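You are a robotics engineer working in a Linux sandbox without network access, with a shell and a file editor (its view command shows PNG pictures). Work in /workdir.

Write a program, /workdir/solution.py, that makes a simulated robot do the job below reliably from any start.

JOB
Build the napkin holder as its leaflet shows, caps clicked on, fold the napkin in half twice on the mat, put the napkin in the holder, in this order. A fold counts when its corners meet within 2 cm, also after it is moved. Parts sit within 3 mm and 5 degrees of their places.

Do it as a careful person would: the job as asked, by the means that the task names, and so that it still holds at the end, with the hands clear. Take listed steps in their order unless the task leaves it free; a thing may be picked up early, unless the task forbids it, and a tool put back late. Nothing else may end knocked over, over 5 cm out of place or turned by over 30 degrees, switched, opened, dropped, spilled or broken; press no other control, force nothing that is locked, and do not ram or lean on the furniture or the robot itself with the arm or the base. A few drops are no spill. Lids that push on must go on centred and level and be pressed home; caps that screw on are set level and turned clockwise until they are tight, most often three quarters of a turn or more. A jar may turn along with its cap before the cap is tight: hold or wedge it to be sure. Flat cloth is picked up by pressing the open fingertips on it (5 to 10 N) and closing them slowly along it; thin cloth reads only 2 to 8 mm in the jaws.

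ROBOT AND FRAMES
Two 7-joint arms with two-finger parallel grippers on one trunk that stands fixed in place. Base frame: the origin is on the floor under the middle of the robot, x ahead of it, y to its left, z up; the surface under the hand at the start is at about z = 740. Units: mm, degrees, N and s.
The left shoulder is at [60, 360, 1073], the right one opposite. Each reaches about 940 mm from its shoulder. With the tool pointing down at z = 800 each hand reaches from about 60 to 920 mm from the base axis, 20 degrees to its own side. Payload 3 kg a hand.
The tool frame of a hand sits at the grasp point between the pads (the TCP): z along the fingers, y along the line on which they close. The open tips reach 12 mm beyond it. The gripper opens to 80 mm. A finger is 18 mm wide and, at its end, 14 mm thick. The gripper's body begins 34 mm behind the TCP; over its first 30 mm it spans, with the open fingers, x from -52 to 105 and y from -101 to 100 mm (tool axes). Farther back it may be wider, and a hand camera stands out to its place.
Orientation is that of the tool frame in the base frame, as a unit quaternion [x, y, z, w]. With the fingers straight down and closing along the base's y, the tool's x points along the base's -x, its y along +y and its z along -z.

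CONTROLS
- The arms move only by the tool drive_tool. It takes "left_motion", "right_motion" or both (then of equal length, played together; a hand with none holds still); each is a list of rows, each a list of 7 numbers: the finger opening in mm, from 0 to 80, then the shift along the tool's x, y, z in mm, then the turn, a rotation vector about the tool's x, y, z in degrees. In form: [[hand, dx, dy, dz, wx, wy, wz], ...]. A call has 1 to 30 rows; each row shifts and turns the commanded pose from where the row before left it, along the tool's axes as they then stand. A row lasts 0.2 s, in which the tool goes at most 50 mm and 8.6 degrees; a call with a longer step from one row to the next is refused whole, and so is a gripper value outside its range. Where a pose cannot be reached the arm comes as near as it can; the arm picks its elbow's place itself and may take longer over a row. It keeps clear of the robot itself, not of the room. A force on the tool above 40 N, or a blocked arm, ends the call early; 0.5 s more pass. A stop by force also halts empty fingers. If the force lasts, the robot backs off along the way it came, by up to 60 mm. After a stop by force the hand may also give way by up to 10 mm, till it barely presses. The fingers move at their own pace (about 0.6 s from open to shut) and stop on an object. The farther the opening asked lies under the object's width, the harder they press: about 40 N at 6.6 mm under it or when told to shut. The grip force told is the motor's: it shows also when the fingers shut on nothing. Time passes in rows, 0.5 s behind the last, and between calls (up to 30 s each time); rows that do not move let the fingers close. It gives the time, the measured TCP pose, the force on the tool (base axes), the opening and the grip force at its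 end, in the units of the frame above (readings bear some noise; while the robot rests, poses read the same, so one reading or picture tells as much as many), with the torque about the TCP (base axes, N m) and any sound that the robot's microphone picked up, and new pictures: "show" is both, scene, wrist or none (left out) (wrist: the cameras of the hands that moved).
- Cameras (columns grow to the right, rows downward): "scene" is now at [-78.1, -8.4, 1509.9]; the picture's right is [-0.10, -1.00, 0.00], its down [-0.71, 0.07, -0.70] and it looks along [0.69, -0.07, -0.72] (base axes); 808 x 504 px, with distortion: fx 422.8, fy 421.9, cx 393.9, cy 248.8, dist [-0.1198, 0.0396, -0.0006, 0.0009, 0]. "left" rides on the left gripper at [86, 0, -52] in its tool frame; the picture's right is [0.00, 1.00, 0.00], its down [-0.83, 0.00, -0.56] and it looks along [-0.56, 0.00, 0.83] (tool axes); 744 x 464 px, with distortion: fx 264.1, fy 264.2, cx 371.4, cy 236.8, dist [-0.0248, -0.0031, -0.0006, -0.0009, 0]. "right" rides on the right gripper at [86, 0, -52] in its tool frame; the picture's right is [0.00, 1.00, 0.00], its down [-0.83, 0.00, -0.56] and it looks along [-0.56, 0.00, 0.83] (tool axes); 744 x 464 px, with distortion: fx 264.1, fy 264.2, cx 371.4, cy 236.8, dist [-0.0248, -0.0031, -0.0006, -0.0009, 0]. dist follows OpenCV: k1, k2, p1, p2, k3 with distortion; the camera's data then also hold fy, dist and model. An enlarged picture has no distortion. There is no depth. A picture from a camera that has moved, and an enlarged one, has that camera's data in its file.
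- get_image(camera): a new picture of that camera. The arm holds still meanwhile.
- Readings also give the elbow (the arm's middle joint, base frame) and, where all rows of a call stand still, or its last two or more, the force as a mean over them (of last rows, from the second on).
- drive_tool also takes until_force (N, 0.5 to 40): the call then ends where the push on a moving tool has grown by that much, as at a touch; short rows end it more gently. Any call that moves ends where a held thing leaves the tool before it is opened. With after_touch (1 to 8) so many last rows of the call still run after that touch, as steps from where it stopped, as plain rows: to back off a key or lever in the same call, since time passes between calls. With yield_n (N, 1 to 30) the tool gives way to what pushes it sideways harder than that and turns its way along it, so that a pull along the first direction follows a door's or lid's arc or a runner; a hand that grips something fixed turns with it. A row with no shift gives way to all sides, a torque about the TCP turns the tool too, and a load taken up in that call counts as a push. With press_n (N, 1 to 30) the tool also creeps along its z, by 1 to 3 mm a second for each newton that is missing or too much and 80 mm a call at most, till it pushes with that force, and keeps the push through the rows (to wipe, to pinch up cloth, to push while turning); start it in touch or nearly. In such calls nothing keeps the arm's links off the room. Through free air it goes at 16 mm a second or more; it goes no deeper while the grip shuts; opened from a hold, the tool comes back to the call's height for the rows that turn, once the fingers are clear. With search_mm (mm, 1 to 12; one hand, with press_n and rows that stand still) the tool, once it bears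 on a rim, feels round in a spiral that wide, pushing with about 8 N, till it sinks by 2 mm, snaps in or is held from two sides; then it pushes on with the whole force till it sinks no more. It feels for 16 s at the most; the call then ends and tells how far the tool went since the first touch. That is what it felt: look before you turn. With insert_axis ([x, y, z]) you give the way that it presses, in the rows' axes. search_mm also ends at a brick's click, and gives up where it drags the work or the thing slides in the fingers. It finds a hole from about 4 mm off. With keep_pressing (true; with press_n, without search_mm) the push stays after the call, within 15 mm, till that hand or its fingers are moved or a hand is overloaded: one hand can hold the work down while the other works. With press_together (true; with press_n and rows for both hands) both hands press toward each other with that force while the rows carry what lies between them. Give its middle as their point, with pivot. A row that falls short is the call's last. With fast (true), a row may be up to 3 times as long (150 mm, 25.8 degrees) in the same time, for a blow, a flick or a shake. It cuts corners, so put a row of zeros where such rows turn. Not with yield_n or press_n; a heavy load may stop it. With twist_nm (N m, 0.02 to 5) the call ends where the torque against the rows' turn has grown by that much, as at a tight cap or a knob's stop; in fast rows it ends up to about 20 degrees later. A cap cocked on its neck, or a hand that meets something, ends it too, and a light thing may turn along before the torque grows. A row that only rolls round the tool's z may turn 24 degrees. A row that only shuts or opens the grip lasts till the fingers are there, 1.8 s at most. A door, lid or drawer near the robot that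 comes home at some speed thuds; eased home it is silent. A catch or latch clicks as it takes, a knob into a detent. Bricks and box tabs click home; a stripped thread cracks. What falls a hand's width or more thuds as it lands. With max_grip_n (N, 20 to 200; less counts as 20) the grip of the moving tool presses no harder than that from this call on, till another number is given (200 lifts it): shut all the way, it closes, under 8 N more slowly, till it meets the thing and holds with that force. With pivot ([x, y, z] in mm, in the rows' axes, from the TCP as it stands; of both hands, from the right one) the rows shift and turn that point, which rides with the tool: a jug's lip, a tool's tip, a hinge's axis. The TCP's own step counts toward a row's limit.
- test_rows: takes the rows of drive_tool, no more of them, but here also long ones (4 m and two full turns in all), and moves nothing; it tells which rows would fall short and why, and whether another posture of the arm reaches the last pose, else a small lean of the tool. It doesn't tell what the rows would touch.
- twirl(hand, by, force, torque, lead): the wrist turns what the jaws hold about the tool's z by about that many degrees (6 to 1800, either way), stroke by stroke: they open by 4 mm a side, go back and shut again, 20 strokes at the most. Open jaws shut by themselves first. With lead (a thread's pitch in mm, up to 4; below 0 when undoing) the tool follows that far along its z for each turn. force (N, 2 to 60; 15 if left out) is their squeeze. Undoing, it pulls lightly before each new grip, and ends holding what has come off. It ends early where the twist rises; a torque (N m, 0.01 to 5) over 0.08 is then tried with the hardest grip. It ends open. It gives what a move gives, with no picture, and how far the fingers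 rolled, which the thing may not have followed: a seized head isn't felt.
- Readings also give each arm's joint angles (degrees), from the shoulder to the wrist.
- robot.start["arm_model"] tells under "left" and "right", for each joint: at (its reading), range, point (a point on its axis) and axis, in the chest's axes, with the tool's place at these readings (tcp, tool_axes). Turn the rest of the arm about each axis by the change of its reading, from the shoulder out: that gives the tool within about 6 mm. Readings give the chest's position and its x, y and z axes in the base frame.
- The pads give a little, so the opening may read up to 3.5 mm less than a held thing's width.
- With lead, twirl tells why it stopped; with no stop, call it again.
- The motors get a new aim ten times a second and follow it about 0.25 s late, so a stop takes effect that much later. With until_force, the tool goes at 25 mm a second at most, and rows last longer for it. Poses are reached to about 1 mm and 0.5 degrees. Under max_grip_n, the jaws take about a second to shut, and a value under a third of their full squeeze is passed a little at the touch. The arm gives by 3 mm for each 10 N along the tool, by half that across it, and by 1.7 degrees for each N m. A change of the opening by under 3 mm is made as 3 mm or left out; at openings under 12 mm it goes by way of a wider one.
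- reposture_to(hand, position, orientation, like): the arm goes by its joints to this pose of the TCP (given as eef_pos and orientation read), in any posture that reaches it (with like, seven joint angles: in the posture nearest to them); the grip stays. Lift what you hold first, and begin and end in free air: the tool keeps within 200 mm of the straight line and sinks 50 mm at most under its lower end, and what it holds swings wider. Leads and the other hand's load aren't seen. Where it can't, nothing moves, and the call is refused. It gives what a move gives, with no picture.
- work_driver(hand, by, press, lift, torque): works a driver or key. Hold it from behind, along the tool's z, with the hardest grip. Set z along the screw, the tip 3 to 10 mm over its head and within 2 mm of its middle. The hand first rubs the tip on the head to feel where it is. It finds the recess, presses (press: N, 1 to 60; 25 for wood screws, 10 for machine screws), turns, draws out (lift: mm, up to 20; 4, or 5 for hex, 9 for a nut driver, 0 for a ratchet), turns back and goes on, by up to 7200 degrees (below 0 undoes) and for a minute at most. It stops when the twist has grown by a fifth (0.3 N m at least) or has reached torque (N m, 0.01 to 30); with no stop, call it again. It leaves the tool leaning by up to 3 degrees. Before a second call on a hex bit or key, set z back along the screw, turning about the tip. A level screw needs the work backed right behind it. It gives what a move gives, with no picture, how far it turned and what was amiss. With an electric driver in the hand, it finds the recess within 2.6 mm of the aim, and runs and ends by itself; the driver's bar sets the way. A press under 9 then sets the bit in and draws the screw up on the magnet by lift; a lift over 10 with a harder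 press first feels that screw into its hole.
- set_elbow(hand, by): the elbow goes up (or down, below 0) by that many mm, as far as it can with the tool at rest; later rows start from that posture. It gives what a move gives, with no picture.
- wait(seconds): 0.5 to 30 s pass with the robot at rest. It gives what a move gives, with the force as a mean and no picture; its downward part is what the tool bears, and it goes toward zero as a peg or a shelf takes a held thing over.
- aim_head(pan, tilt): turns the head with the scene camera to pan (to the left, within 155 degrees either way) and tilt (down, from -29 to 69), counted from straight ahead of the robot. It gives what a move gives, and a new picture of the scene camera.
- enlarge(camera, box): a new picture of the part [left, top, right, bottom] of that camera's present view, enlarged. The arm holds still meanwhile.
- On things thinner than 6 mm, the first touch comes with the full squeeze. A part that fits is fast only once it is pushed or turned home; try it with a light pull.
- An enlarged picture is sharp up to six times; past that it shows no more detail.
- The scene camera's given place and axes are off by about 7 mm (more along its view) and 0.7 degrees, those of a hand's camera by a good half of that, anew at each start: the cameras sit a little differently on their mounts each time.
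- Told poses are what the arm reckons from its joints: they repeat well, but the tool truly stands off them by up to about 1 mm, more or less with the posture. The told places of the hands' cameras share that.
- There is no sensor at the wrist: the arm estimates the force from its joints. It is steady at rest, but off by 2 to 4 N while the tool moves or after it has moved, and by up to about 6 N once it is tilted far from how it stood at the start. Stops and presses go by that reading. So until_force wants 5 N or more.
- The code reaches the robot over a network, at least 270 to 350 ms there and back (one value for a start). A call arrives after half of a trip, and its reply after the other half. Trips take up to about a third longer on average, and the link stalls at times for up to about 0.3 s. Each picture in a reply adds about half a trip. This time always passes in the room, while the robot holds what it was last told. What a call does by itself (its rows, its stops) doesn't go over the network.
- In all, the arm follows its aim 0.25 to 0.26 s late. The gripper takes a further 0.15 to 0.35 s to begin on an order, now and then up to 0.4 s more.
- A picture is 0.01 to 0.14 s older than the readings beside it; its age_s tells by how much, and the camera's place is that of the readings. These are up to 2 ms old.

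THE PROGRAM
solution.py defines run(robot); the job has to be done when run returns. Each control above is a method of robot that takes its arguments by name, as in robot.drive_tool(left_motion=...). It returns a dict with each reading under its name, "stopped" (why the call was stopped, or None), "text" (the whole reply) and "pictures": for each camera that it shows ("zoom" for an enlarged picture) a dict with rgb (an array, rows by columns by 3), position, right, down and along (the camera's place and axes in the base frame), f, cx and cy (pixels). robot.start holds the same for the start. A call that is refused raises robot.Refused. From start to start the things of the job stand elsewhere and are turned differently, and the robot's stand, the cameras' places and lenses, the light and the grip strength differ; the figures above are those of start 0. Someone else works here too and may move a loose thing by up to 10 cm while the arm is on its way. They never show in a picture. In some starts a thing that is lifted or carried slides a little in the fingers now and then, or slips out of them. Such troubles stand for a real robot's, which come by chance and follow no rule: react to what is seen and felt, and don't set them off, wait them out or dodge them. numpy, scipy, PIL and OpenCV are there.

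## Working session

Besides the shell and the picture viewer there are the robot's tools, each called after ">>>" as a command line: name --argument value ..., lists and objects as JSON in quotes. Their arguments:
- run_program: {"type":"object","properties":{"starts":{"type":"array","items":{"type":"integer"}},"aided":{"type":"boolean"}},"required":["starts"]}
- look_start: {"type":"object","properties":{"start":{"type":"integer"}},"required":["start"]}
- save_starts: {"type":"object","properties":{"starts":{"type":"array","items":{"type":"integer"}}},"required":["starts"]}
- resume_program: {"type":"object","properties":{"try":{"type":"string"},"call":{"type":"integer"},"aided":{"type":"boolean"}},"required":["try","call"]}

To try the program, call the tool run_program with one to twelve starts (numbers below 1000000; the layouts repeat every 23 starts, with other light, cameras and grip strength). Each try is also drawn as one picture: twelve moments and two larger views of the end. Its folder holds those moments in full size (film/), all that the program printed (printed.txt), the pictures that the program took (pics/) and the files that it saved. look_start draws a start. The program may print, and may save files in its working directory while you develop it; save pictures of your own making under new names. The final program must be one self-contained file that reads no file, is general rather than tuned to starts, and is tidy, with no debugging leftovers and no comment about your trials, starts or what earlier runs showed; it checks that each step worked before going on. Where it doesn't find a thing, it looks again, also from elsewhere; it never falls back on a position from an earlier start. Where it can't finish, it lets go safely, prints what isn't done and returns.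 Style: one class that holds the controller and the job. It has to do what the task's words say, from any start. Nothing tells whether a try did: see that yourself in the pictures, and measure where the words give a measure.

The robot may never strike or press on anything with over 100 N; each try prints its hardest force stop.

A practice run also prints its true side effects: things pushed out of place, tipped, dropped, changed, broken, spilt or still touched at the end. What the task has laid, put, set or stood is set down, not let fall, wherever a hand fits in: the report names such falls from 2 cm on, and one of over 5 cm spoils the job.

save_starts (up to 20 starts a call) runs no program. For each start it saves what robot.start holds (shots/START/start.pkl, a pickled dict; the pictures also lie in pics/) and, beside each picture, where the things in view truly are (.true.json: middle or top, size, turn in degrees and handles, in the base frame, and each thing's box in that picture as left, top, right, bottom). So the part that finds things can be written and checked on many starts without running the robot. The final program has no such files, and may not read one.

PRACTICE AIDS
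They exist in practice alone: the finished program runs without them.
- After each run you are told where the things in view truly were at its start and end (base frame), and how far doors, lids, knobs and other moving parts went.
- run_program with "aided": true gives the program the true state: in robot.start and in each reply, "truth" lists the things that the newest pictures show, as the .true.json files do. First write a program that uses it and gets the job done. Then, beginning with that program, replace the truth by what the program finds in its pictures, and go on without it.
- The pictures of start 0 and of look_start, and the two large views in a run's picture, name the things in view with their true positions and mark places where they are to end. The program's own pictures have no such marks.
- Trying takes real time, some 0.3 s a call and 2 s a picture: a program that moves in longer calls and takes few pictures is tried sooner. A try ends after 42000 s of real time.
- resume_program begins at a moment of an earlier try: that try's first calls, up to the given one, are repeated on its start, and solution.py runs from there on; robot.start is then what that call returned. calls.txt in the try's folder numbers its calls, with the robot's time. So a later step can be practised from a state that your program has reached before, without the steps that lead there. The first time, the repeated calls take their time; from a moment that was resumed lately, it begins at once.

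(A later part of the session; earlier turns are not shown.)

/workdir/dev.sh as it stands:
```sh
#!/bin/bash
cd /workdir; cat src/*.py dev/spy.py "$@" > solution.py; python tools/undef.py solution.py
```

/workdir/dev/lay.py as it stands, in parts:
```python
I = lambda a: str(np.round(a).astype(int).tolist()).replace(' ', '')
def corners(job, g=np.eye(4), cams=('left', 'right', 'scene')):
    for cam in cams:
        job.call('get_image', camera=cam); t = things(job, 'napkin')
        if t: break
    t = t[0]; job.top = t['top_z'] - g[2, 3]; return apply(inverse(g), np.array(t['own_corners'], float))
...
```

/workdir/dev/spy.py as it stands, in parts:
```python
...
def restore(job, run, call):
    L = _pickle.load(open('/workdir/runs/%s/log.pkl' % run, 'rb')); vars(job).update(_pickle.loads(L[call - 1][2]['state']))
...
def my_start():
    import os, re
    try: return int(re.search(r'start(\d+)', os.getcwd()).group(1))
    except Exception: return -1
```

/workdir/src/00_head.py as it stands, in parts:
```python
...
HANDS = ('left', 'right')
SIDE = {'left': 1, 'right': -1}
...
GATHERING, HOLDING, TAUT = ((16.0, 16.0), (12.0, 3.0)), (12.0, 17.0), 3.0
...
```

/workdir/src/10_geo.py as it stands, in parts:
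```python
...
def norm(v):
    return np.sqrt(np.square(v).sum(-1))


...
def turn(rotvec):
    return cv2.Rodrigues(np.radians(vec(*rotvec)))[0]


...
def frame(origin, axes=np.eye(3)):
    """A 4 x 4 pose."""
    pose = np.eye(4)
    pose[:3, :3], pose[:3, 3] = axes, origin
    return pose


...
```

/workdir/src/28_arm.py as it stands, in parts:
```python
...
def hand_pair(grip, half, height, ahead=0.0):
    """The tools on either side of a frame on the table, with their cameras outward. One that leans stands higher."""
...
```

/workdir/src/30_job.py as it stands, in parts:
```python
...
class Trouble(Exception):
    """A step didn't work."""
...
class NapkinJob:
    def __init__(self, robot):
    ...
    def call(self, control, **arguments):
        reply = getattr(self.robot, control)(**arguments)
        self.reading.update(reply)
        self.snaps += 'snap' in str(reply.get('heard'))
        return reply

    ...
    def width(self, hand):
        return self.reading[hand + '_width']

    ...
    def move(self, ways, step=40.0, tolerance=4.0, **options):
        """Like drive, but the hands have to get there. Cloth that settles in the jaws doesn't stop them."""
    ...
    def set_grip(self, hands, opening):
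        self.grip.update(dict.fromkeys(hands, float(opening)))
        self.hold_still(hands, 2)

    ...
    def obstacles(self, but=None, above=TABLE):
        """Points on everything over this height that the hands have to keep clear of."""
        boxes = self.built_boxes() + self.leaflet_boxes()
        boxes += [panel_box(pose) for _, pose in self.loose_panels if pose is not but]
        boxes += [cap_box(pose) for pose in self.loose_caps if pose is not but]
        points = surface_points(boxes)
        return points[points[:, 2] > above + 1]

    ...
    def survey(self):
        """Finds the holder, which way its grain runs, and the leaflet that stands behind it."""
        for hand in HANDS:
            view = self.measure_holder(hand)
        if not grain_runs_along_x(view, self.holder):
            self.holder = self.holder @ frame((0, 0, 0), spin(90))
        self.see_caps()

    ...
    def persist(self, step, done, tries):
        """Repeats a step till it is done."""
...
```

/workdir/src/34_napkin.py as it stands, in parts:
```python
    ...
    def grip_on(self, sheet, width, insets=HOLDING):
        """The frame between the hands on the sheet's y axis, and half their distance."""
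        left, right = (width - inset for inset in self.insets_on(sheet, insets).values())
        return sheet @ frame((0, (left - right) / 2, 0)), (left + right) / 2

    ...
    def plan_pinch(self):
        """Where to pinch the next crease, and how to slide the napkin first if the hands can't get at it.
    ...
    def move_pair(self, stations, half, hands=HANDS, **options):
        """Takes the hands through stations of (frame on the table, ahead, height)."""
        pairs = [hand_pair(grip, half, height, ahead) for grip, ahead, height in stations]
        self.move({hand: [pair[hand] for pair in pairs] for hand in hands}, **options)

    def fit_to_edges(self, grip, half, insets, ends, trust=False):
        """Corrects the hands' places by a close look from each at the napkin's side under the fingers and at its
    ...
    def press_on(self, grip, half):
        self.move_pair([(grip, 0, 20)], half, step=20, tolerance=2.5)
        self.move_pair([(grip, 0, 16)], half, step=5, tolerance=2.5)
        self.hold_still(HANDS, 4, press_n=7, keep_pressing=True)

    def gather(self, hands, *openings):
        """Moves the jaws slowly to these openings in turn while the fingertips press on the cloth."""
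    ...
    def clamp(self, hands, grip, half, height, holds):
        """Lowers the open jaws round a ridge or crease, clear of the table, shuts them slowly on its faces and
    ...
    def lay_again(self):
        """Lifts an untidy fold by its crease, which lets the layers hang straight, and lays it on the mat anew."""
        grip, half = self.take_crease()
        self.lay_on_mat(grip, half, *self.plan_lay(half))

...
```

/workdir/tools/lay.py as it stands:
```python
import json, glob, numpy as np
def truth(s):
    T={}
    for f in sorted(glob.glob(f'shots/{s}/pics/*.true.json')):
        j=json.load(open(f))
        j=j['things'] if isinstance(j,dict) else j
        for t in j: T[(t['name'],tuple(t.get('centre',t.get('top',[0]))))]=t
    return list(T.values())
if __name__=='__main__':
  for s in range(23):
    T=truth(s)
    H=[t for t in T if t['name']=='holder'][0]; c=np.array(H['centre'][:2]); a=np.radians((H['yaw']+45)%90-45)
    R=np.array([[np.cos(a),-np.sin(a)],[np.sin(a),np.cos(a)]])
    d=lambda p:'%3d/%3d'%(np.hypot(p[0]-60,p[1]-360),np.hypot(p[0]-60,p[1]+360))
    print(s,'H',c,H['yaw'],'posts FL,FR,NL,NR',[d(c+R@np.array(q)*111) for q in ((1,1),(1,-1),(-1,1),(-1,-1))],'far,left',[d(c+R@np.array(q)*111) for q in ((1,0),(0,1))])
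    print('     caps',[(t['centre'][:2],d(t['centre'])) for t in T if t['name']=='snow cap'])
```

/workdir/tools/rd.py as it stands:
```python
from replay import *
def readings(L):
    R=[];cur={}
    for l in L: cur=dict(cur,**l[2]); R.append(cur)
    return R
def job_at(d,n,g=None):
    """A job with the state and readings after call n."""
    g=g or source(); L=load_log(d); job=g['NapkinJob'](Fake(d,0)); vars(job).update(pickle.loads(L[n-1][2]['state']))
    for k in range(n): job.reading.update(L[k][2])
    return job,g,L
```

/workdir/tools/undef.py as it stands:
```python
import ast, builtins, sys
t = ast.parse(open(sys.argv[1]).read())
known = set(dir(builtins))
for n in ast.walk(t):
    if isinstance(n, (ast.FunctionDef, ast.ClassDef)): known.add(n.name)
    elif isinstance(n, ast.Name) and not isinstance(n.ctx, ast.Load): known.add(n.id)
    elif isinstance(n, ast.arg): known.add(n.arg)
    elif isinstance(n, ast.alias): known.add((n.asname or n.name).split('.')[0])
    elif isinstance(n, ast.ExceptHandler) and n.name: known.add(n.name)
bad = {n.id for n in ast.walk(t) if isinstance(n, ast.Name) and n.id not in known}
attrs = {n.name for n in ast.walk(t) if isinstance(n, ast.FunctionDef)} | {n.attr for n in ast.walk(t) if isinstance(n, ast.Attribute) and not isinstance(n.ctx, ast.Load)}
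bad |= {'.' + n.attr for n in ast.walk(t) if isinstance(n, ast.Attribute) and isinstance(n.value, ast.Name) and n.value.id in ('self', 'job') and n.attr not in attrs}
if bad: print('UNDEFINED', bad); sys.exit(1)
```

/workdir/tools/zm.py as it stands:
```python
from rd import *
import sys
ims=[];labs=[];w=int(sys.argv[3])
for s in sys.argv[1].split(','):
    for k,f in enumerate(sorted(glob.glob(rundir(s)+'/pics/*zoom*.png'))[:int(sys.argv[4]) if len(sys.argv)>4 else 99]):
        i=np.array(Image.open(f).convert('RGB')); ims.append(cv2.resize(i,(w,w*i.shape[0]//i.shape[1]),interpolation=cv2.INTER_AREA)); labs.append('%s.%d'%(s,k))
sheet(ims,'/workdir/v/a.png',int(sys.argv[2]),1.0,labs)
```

```bash
cd /workdir; ls -lt dev | head -80 | awk '{print $8,$9,$5}' | tr '\n' ';'; echo; grep -o "press_n=[a-zA-Z0-9_.]*" dev/*.py | sort | uniq -c | awk '{printf "%s ", $2}'; echo; for r in 201 202 203 206 207 208 216 227; do for d in runs/${r}_*; do [ -f $d/summary.txt ] && echo "$(basename $d) $(tr '\n' ' ' < $d/summary.txt | cut -c1-230)"; done; done | tail -48
```

```text
  ;21:44 m6.py 4663;21:11 r7.py 1631;20:47 r9.py 675;20:38 r8.py 887;20:38 r7_keep.py 1696;16:15 s5.py 2029;15:55 r6.py 1522;15:20 r5.py 1337;14:45 s4.py 1124;14:38 r4.py 2467;14:20 r3.py 2109;11:59 s3.py 967;11:42 spy.py 2923;11:02 r2.py 2300;10:44 r1.py 1017;09:04 s2.py 2279;08:48 s1.py 1434;08:15 results.txt 3071;08:02 c1.py 1465;07:45 queue.txt 0;07:18 lay.py 1601;06:00 z4.py 3866;05:34 z3.py 2549;03:23 h1.py 1387;01:44 m5.py 2841;01:44 m3.py 2860;01:25 z2.py 2841;23:01 z1.py 4536;22:11 y3.py 3684;21:26 y2.py 3763;13:43 y1.py 950;08:07 x28.py 4243;07:26 x30.py 1385;07:02 xm.py 3400;06:43 x29.py 1012;05:36 x27.py 2577;05:12 x24.py 295;05:12 xl.py 3165;05:07 m4.py 622;05:00 x26.py 1760;04:58 x25.py 833;04:33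 x23.py 1177;04:22 x22.py 2746;03:48 x21.py 4319;03:12 x20.py 1798;02:34 x19.py 2957;02:28 x18.py 2309;02:07 x17.py 2721;01:43 x16.py 1386;00:53 x15.py 1110;00:43 x13.py 1087;00:41 x14.py 1211;23:35 x12.py 937;23:10 x7.py 3059;23:02 x11.py 2583;22:42 x10.py 1635;22:35 x9.py 1062;22:27 x8.py 2115;20:37 x6.py 2726;20:29 x5.py 2211;20:16 x4.py 2579;19:42 q.py 351;18:39 x3.py 1501;18:24 nap.py 1653;18:07 x2.py 1013;17:55 x1.py 816;17:17 m1.py 1365;17:08 m2.py 1050;16:05 e13.py 2618;15:59 e12.py 2412;15:53 e11.py 2559;15:43 e10.py 1217;15:43 cloth.py 2250;15:38 e9.py 959;15:34 e8.py 958;15:33 e7.py 1107;15:29 e6.py 787;15:27 e5.py 989;15:27 lib.py 4065;
dev/cloth.py:press_n=f dev/e10.py:press_n=8 dev/e11.py:press_n=8 dev/e12.py:press_n=f dev/e2.py:press_n=f dev/e4.py:press_n=4 dev/e7.py:press_n=4 dev/m2.py:press_n=8 dev/r5.py:press_n=f dev/r5.py:press_n=force dev/x1.py:press_n=8 dev/x10.py:press_n=F dev/x11.py:press_n=F dev/x20.py:press_n=F dev/x21.py:press_n=F dev/x22.py:press_n=F dev/x4.py:press_n=F dev/x5.py:press_n=F dev/x6.py:press_n=F dev/x6.py:press_n=v.get dev/x7.py:press_n=6 dev/x7.py:press_n=v.get dev/x8.py:press_n=v.get dev/x9.py:press_n=F dev/xm.py:press_n=F dev/y2.py:press_n=7 dev/y3.py:press_n=7 dev/z1.py:press_n=press 
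203_start300 !panel doesn't go into its slots#56 peg9 clk5 peg5 clk5 peg7 clk6 peg8 BUILT@219 drag pinch@246 1.9,33/1.9,33 LAID[-1,y0] z19 e338 top12 x[152,150,144,148] | see(0.99 339x172x327x167) drag drag arch70 pinch@294 4.3,12/3.7,11 H[164
203_start301 peg5 clk5 peg6 clk5 peg6 clk6 !part can't be lined up with holder#221 peg8 clk6 BUILT@254 pinch@270 2.4,5/2.1,21 LAID[-1,y-20] z19 e338 top10 x[152,151,148,150] | see(0.99 170x325x168x337) drag arch56 !ridge doesn't hold all layer
203_start302 peg5 clk5 peg5 clk5 peg5 clk8 peg7 clk5 BUILT@197 drag pinch@226 2.0,37/2.3,8 LAID[-1,y-10] z19 e337 top10 x[152,148,145,148] | see(0.96 167x330x170x336) drag drag arch0 !napkin's lower layer doesn't rise#280 arch38 pinch@293 4.4,
203_start303 !panel doesn't go into its slots#50 peg5 clk6 peg6 !jaws missed part#181 peg6 clk5 peg7 clk8 BUILT@236 drag pinch@262 2.0,29/2.0,29 LAID[-1,y-40] z19 e337 top11 x[151,153,149,146] | see(1.00 172x330x169x336) drag arch72 pinch@302 
203_start304 peg5 clk5 peg7 clk8 !no cap can be brought to a post#156 !no cap can be brought to a post#160 !no cap can be brought to a post#164 !no cap can be brought to a post#168 !no cap can be brought to a post#172 !no cap can be brought to
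203_start305 peg29 clk7 peg6 clk5 peg7 clk6 peg7 clk6 BUILT@223 drag pinch@251 2.3,8/2.3,9 LAID[-1,y-20] z19 e337 top12 x[152,152,147,149] | see(1.00 175x329x164x336) drag arch60 pinch@291 4.3,11/4.0,9 H[165,165,168,165] LAID[-1,y0] z19 e10 to
203_start306 !row 10 (right hand): held thing le#47 stray@75([0,-1,3] tilt89/90) STOOD@101 peg6 clk5 peg8 peg7 clk5 !row 5 (left hand): held thing left#247 !cap isn't turned as it seemed to b#255 !hands can't get at fallen cap#256 !cap isn't t
203_start307 peg6 clk5 peg7 clk5 peg7 clk6 peg5 clk5 BUILT@193 drag pinch@219 2.1,29/2.1,28 LAID[-1,y-20] z19 e338 top12 x[152,152,148,148] | see(0.99 175x329x165x338) drag arch51 pinch@257 4.3,8/4.0,6 H[166,165,168,166] LAID[-1,y0] z19 e8 top
203_start308 peg7 clk5 peg8 peg7 clk6 peg7 clk6 BUILT@188 drag pinch@216 2.0,42/2.0,42 LAID[-1,y-20] z19 e338 top13 x[152,152,148,147] | see(1.00 173x332x171x336) drag arch41 pinch@256 4.3,13/2.3,41 H[166,164,169,165] LAID[-1,y0] z19 e10 top16
203_start309 !row 5 (right hand): held thing lef#49 peg5 peg8 clk5 peg7 clk9 peg6 clk5 BUILT@207 drag pinch@234 2.4,10/2.4,8 LAID[-1,y-29] z19 e337 top8 x[151,152,150,148] | see(1.00 170x330x169x336) drag arch49 !ridge doesn't hold all layers#
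203_start311 peg7 clk5 peg7 clk5 peg8 clk6 peg6 clk6 BUILT@194 drag pinch@220 2.2,21/2.8,4 LAID[-1,y-20] z19 e337 top10 x[151,153,150,146] | see(0.99 170x329x168x336) drag arch63 pinch@257 5.0,6/4.3,4 H[166,166,169,166] LAID[-1,y0] z19 e8 top1
206_start207 
206_start212 
206_start255 
206_start299 
206_start301 
206_start309 
207_start212 i17:4.3/2.2,1 >4.3/2.0,3>4.5/2.3,1 i9:4.5/2.3,44 i13:2.5/2.3,2 >2.3/2.5,2>2.9/2.3,5 i17:arch0 i9:2.3/2.0,0 >2.3/2.0,0>2.5/2.0,0 i13:1.4/2.2,43 i17:arch0 !the napkin's edge is i13:arch0
207_start255 i9:4.2/2.2,2 >4.3/2.4,0>4.4/2.5,1 i13:4.6/3.7,11 i17:2.4/2.4,6 >2.5/2.1,3>2.1/2.1,2 i9:3.3/4.0,9 i13:2.4/11.8,31 i17:9.0/1.8,0 >3.6/1.4,0>3.9/1.5,0 !the napkin's edge is i13:arch0 i17:arch0
207_start299 i17:4.3/4.0,5 i9:4.6/4.3,6 i13:4.6/4.0,8 i17:arch0 i9:4.3/4.3,9 i13:arch0 i17:arch0 i9:11.6/4.0,7 i13:2.3/4.6,10
207_start301 i13:5.0/2.4,22 >4.9/2.5,21>5.0/3.8,5 i17:arch0 i9:2.1/4.3,6 i13:2.5/2.9,2 >2.1/2.7,1>2.2/4.5,7 i17:arch0 i9:arch0 i13:arch0 i17:arch0 i9:3.6/3.6,4
207_start309 i9:4.5/4.2,9 i13:2.4/2.4,3 >2.1/2.4,4>3.1/3.1,4 i17:2.4/3.1,6 >2.1/3.5,5>2.1/3.5,7 i9:2.4/4.2,6 !the napkin's edge is i17:2.1/2.8,2 >2.1/3.1,3>2.4/4.2,10 !the napkin's edge is !the napkin's edge is !the napkin's edge is
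208_start322 c9 drag LAID[-1,y-20] z19 e338 top13 x[152,153,145,147] | see(1.00 175x331x173x337) drag 10 arch78 pinch@79 4.4,11/4.1,7 H[165,165,169,165] LAID[1,y0] z19 e14 top16 x[155,141,149,149] | see(1.00 165x169x164x169) take@110 4.6,11/2.
208_start324 c9 LAID[-1,y-20] z19 e337 top9 x[151,152,151,148] | see(0.98 168x325x170x336) drag arch76 !ridge doesn't hold all layers#96 arch47 pinch@108 5.0,10/4.0,9 H[166,165,169,165] LAID[1,y-20] z19 e14 top17 x[154,140,148,147] | see(1.00 
208_start345 c15 drag LAID[-1,y-20] z19 e338 top12 x[152,152,149,148] | see(0.99 174x329x167x337) drag arch55 pinch@78 4.3,12/3.6,7 H[165,165,168,165] LAID[1,y0] z19 e14 top17 x[155,141,148,149] | see(1.00 164x169x165x169) take@110 4.3,13/3.6,
208_start347 c15 LAID[-1,y-20] z19 e337 top12 x[150,152,147,147] | see(0.92 174x328x171x337) drag arch82 pinch@66 4.9,11/4.0,8 H[166,166,169,165] LAID[1,y-20] z19 e11 top16 x[154,143,149,149] | see(1.00 166x169x165x170) take@97 4.9,11/4.3,7 H[
208_start368 c9 drag LAID[-1,y-20] z19 e338 top12 x[151,153,149,147] | see(0.98 174x327x165x337) drag arch76 pinch@75 4.6,12/4.0,9 H[165,164,168,165] LAID[1,y0] z19 e13 top16 x[155,142,149,149] | see(1.00 163x167x163x169) take@106 4.6,12/4.4,8
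208_start370 c9 LAID[-1,y-20] z19 e338 top13 x[151,153,149,146] | see(1.00 174x325x171x338) drag arch56 pinch@68 4.3,11/4.0,8 H[166,166,169,166] LAID[1,y-20] z19 e17 top18 x[154,137,146,149] | see(1.00 165x169x165x171) 7 take@98 4.3,11/3.4,12 
208_start391 c15 drag LAID[-1,y-20] z19 e337 top11 x[152,152,147,146] | see(0.95 172x329x172x336) drag arch81 pinch@79 4.3,13/3.8,8 H[166,166,169,165] LAID[1,y0] z19 e13 top16 x[154,140,148,148] | see(1.00 164x169x165x169) take@109 4.6,13/3.8,
208_start393 c15 LAID[-1,y-20] z19 e337 top11 x[150,152,147,147] | see(0.96 174x325x168x335) drag arch68 pinch@65 4.9,8/3.5,10 H[166,165,169,165] LAID[1,y-20] z19 e11 top17 x[155,143,151,150] | see(0.99 164x168x165x168) 8 take@95 4.9,7/3.8,9 H
216_start325 
216_start326 
216_start328 t3(4.1,18) e17[2,-15,-5,-5] t3(4.0,14) e11[3,-8,1,0] t0(4.1,15) e9[3,-6,1,0] t3(4.1,18) e6[2,-2,0,0] t0(4.1,14) e7[4,-3,1,0]
216_start329 t3(4.3,12) e15[3,-12,-3,-1] t0(4.3,15) e13[4,-10,1,0] t3(4.3,18) e8[3,-5,1,1] t0(4.3,15) e9[3,-6,2,1] t3(4.3,18) e7[3,-3,1,1]
216_start346 t3(4.4,16) e12[3,-9,-5,-1] t3(4.1,19) e8[4,-4,2,0] t0(4.4,16) e10[4,0,2,2] t3(4.1,19) e7[3,-3,0,1] t0(4.1,17) e12[4,-3,1,0]
216_start414 t3(3.9,9) e10[-4,6,4,0] t3(4.1,8) e6[-2,4,2,-2] t0(4.1,7) e8[-2,4,4,-2] t3(4.2,5) e7[-2,4,4,-2] t0(4.1,7) e7[-2,4,4,-4]
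227_start333 f7 P@80 RE(3.6,10) (4.1,10/3.9,9) e32[-21,-8,-3,-4] !jaws don't hold #144 !jaws don't hold #168 (2.4,2/6.4,27) e148[-15,13,51,51] !napkin's edge is#206 !napkin's edge is#216 !napkin's edge is#226 !ep failed again #227
227_start334 f8 !ridge doesn't ho#107 !ridge doesn't ho#150 P@163 (4.8,12/3.6,6) e8[2,-6,0,0] (4.8,11/3.9,8) e6[0,-4,0,0] (4.8,10/3.6,14) e7[2,-4,0,0]
227_start335 f6 P@80 RE(4.3,6) (4.6,7/4.3,6) e9[1,-8,-3,-2] (4.1,7/4.3,7) e7[5,-3,2,2] (3.8,6/3.8,11) e7[7,1,3,4]
227_start336 f7 P@80 (5.2,11/4.1,8) e15[5,-11,-1,-4] (4.8,11/4.4,7) e6[4,-2,2,0] (4.8,8/4.1,6) e8[5,-3,2,1]
227_start337 f6 P@95 RE(2.3,42) (3.9,17/3.7,11) e11[2,-7,-4,-1] (3.9,15/3.7,9) e6[3,-2,2,0] (4.6,14/2.3,42) e5[0,-3,0,-1]
227_start338 f6 P@79 (4.2,13/2.3,42) e20[6,-13,0,1] (4.4,19/2.5,41) e6[2,-4,-1,-1] (4.2,16/3.6,10) e6[4,-3,2,1]
227_start339 f6 P@78 RE(4.1,8) (4.9,10/4.1,8) e13[1,-12,-2,-3] (4.4,10/4.2,8) e7[5,-2,2,3] (4.7,9/4.0,8) e6[3,-3,0,1]
227_start340 !jaws don't hold #35 !jaws don't hold #56 !jaws don't hold #76 !jaws don't hold #95 !jaws don't hold #115 f6 P@180 (4.7,10/3.9,10) e7[-17,-24,-19,-21] !jaws don't hold #235 !jaws don't hold #259 (2.3,2/2.3,3) e226[-17,-48,22,39] !
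227_start341 f7 P@77 RE(4.0,8) (5.0,12/4.0,9) e8[2,-6,-2,-1] (4.6,11/4.0,9) e6[3,-3,1,0] (4.6,11/4.2,8) e6[3,-2,2,2]
227_start342 f6 !ridge doesn't ho#100 !ridge doesn't ho#132 !ridge doesn't ho#166 P@179 (4.5,12/3.5,8) e12[2,-9,-1,-2] (4.5,12/3.8,9) e4[3,-1,2,-1] (3.8,7/3.8,8) e9[6,-3,4,2]
227_start343 f7 P@80 RE(3.6,10) (4.2,13/3.9,9) e12[2,-9,-3,-2] (4.2,14/3.9,10) e7[4,-3,2,0] (4.2,11/3.9,9) e6[2,-4,1,0]
227_start344 f6 !ridge doesn't ho#101 !ridge doesn't ho#136 !ridge doesn't ho#168 !ridge doesn't ho#212 !ridge doesn't ho#254 !ridge doesn't ho#309 !ridge doesn't ho#353 !ridge doesn't ho#398 P@411 (4.6,15/3.8,8) e12[2,-10,-1,-2] (4.3,11/4.2,8
```

```bash
cd /workdir; grep -l "turn(" dev/r*.py dev/s*.py dev/z*.py dev/y*.py; cat > dev/u1.py <<'EOF'
RUN, CALL = {326: ('216_start326', 88), 325: ('216_start325', 81), 329: ('216_start329', 73), 344: ('227_start344', 80), 334: ('227_start334', 73), 342: ('227_start342', 78), 340: ('227_start340', 177)}[my_start()]
def main(job):
    restore(job, RUN, CALL); job.grip = dict.fromkeys(HANDS, 50.0); INS = (12.0, 3.0)
    (sheet, length, width), _ = job.plan_pinch()
    grip, half = job.fit_to_edges(*job.grip_on(sheet, width, INS), INS, (-length, length), trust=True)
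    cl, op = sorted(HANDS, key=lambda hand: SIDE[hand] * grip[:3, 1] @ job.open_side)
    G, H = job.grip_on(grip, half, np.subtract(HOLDING, INS)); s = SIDE[op]
    def zoom(name):
        job.call('enlarge', camera=op, box=[192, 120, 552, 390]); Z = corners(job, G); print(name, W(cl), I(Z[:, 0]), I(Z[:, 1] * s))
    W = lambda h: '%.1f,%d' % (job.width(h), job.reading[h + '_finger_force'])
    job.press_on(grip, half); job.gather([cl], 26, 16)
    job.move_pair([(grip, 0, 24)], half, [cl], step=8); job.set_grip([cl], 30)
    print('closed', job.clamp([cl], G, H, 18, job.holds_cloth), W(cl))
    job.move_pair([(grip, 0, 70)], half + 30, [op], step=10, opening=80); zoom('free')
    def go(back, z, tilt):
        P = hand_pair(G, H + back, z)[cl]; P[:3, :3] = turn(G[:3, 0] * s * tilt) @ P[:3, :3]
        job.move({cl: [P], op: [hand_pair(grip, half + 30 - back, 70)[op]]}, step=8); zoom('%d,%d,%d' % (back, z, tilt))
    go(40, 36, 0); go(40, 36, 20); go(70, 36, 20); go(70, 60, 20); go(70, 85, 20)
EOF
./dev.sh dev/u1.py dev/lay.py
```

```text
(no output)
```

>>> resume_program --try "runs/227_start334" --call 73 --aided true

```text
start 334: the program ran to its end; ended at 215 s after 34 calls; force stops 0; side effects: plaid napkin is still touched; picture: runs/241_start334/film.png
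truly, at the start (base frame, mm): holder middle [615.0, -285.0, 768.0], turned 86.0 degrees; snowflake panel middle [530.0, -481.0, 764.0], turned -18.0 degrees; lettered panel middle [519.0, -516.0, 764.0], turned -18.0 degrees; snowflake panel middle [509.0, -550.0, 764.0], turned -18.0 degrees; lettered panel middle [498.0, -584.0, 764.0], turned -18.0 degrees; snow cap middle [782.0, -181.0, 750.0], turned -86.0 degrees; snow cap middle [780.0, -228.0, 750.0], turned -61.0 degrees; snow cap middle [799.0, -310.0, 750.0], turned -96.0 degrees; snow cap middle [798.0, -431.0, 750.0], turned 54.0 degrees; napkin middle [750.0, 99.0, 741.0], its own corners [[564.0, 245.0, 741.0], [601.0, -86.0, 741.0], [935.0, -42.0, 741.0], [899.0, 275.0, 741.0]], 98% lying open; mat top [710.0, 60.0, 740.0], turned 90.0 degrees; holder top [615.0, -285.0, 748.0], turned -94.0 degrees; panel rest middle [514.0, -533.0, 748.0], turned -108.0 degrees; long snowflake arm middle [585.0, -672.0, 746.0], turned -3.0 degrees
truly, at the end (base frame, mm): holder middle [615.0, -285.0, 768.0], turned 86.0 degrees; snowflake panel middle [530.0, -481.0, 764.0], turned -18.0 degrees; lettered panel middle [519.0, -516.0, 764.0], turned -18.0 degrees; snowflake panel middle [509.0, -550.0, 764.0], turned -18.0 degrees; lettered panel middle [498.0, -584.0, 764.0], turned -18.0 degrees; snow cap middle [780.0, -228.0, 750.0], turned -61.0 degrees; snow cap middle [799.0, -310.0, 750.0], turned -96.0 degrees; snow cap middle [798.0, -431.0, 750.0], turned 54.0 degrees; napkin middle [691.0, 7.0, 761.0], its own corners [[737.0, 131.0, 742.0], [554.0, 35.0, 741.0], [555.0, 32.0, 741.0], [735.0, 125.0, 741.0]], 34% lying open; mat top [710.0, 60.0, 740.0], turned 90.0 degrees; holder top [615.0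, -285.0, 748.0], turned -94.0 degrees; napkin holder leaflet middle [944.0, -365.0, 873.0], turned -90.0 degrees
closed True 2.4,36
free 2.4,37 [166,-165,-164,159] [67,64,61,64]
40,36,0 2.4,36 [147,-146,-145,142] [47,46,43,44]
40,36,20 2.4,37 [147,-146,-145,142] [48,46,43,44]
70,36,20 2.4,36 [125,-124,-124,120] [37,36,33,33]
70,60,20 2.4,36 [116,-117,-118,112] [29,30,27,25]
70,85,20 2.4,36 [101,-105,-106,97] [15,20,17,11]
calls 34 time 214
```

```bash
cd /workdir/tools; python zm.py 334 3 500
```

```text
(no output)
```

View /workdir/v/a.png

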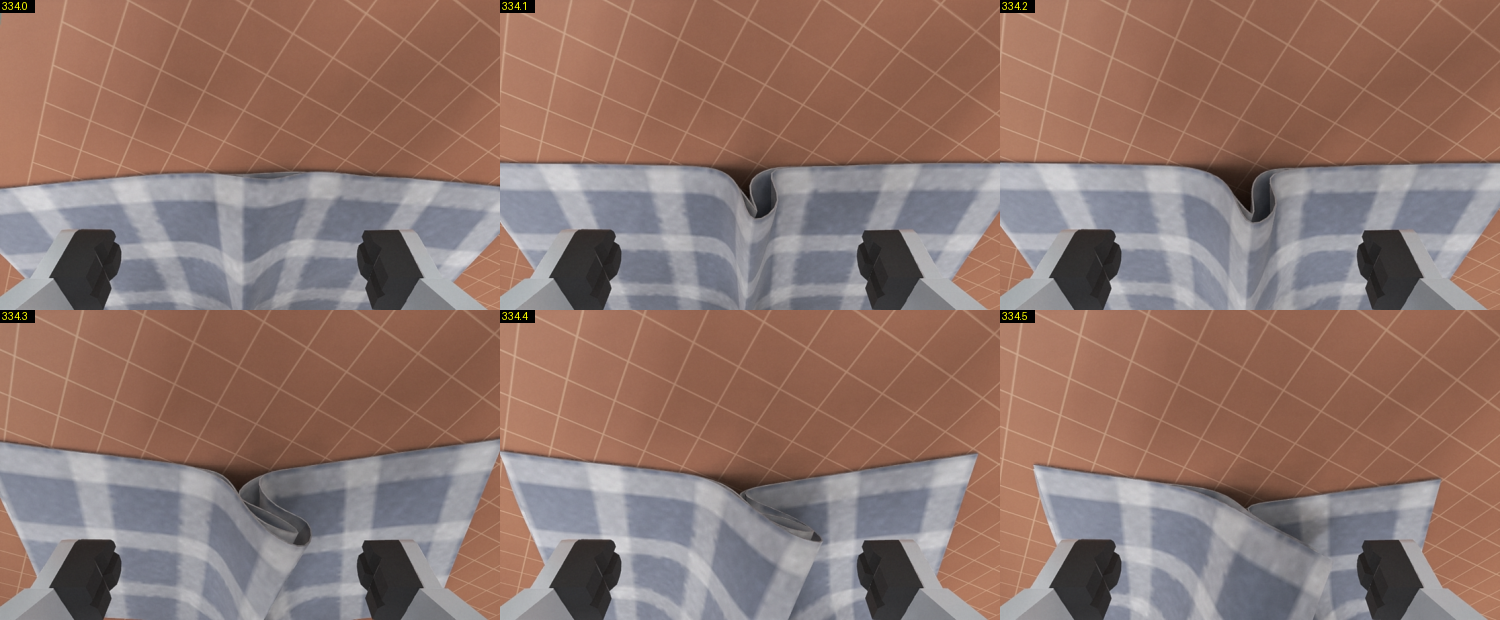

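```bash
cd /workdir; cp -r src src_bak_ctx_b; cat > dev/s6.py <<'EOF'
def main(job):
    s = my_start(); out = []; job.survey(); obstacles = job.obstacles
    SEED, DRAW, ZC = [(0, 40, 36), (8, 34, 36), (0, 32, 24), (8, 40, 24)][s % 4]; out.append('V%d,%d,%d' % (SEED, DRAW, ZC))
    def obs(*a, **k):
        keep = job.seated, job.capped; job.seated = job.capped = {0, 1, 2, 3}
        r = obstacles(*a, **k); job.seated, job.capped = keep; return r
    job.obstacles = obs; lay = job.lay_cloth
    W = lambda hs=HANDS: '/'.join('%.1f,%d' % (job.width(h), job.reading[h + '_finger_force']) for h in hs)
    def ti(self, *a): Exception.__init__(self, *a); out.append('!%s#%d' % (a[0][4:20], len(_LOG)))
    Trouble.__init__ = ti
    def pinch2(grip, half, insets):
        self = job; out.append('P@%d' % len(_LOG))
        hold, spread = self.grip_on(grip, half, np.subtract(HOLDING, insets))
        first, second = sorted(HANDS, key=lambda hand: SIDE[hand] * grip[:3, 1] @ self.open_side)
        def zoom(): job.call('enlarge', camera=second, box=[272, 265, 472, 415])
        self.press_on(grip, half)
        self.gather([first], 26, 16)
        self.move_pair([(grip, 0, 24)], half, [first], step=8)
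        self.set_grip([first], 30)
        if self.clamp([first], hold, spread, 18, self.holds_cloth):
            if SEED: self.gather([second], 50 - SEED)
            heights = {first: ZC, second: 19}; drawn = hold @ frame((0, SIDE[first] * DRAW, 0))
            self.move({hand: [hand_pair(place, spread, heights[hand])[hand] for place in (hold, drawn)] for hand in HANDS}, step=8)
            hold = drawn; zoom(); out.append(I(corners(job, hold)[:, 0]))
            self.move_pair([(hold, 0, 21)], spread, step=6)
            self.set_grip(HANDS, 30)
            ok = self.clamp(HANDS, hold, spread, 18, self.holds_cloth); zoom()
            if ok: return hold, spread + TAUT
        self.press_on(hold, spread)
        self.gather(HANDS, 72)
        self.misses += 1
        raise Trouble("the ridge doesn't hold all the layers")
    job.pinch_two_layers = pinch2
    def lay2(half, release, way, path):
        w = W(); lay(half, release, way, path); Z = corners(job, release)
        D = sorted(norm(a - b) for a, b in itertools.combinations(Z, 2))
        out.append('(%s) e%d%st%d' % (w, spread(Z), I(Z[:, 0] * way - 150), job.top) if job.folds else 'f%d' % D[1])
    job.lay_cloth = lay2
    try:
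        job.persist(job.fold, lambda: job.folds == 2, 5)
        done = []
        def again(): job.lay_again(); done.append(1)
        job.persist(again, lambda: done, 2)
    except Trouble: pass
    finally: open('summary.txt', 'w').write(' '.join(out))
EOF
./dev.sh dev/s6.py dev/lay.py; cat tools/summ.sh
```

```text
#!/bin/bash
for f in /workdir/runs/$1_*/summary.txt; do echo "$(basename $(dirname $f) | sed 's/.*start//'): $(cat $f)"; done
```

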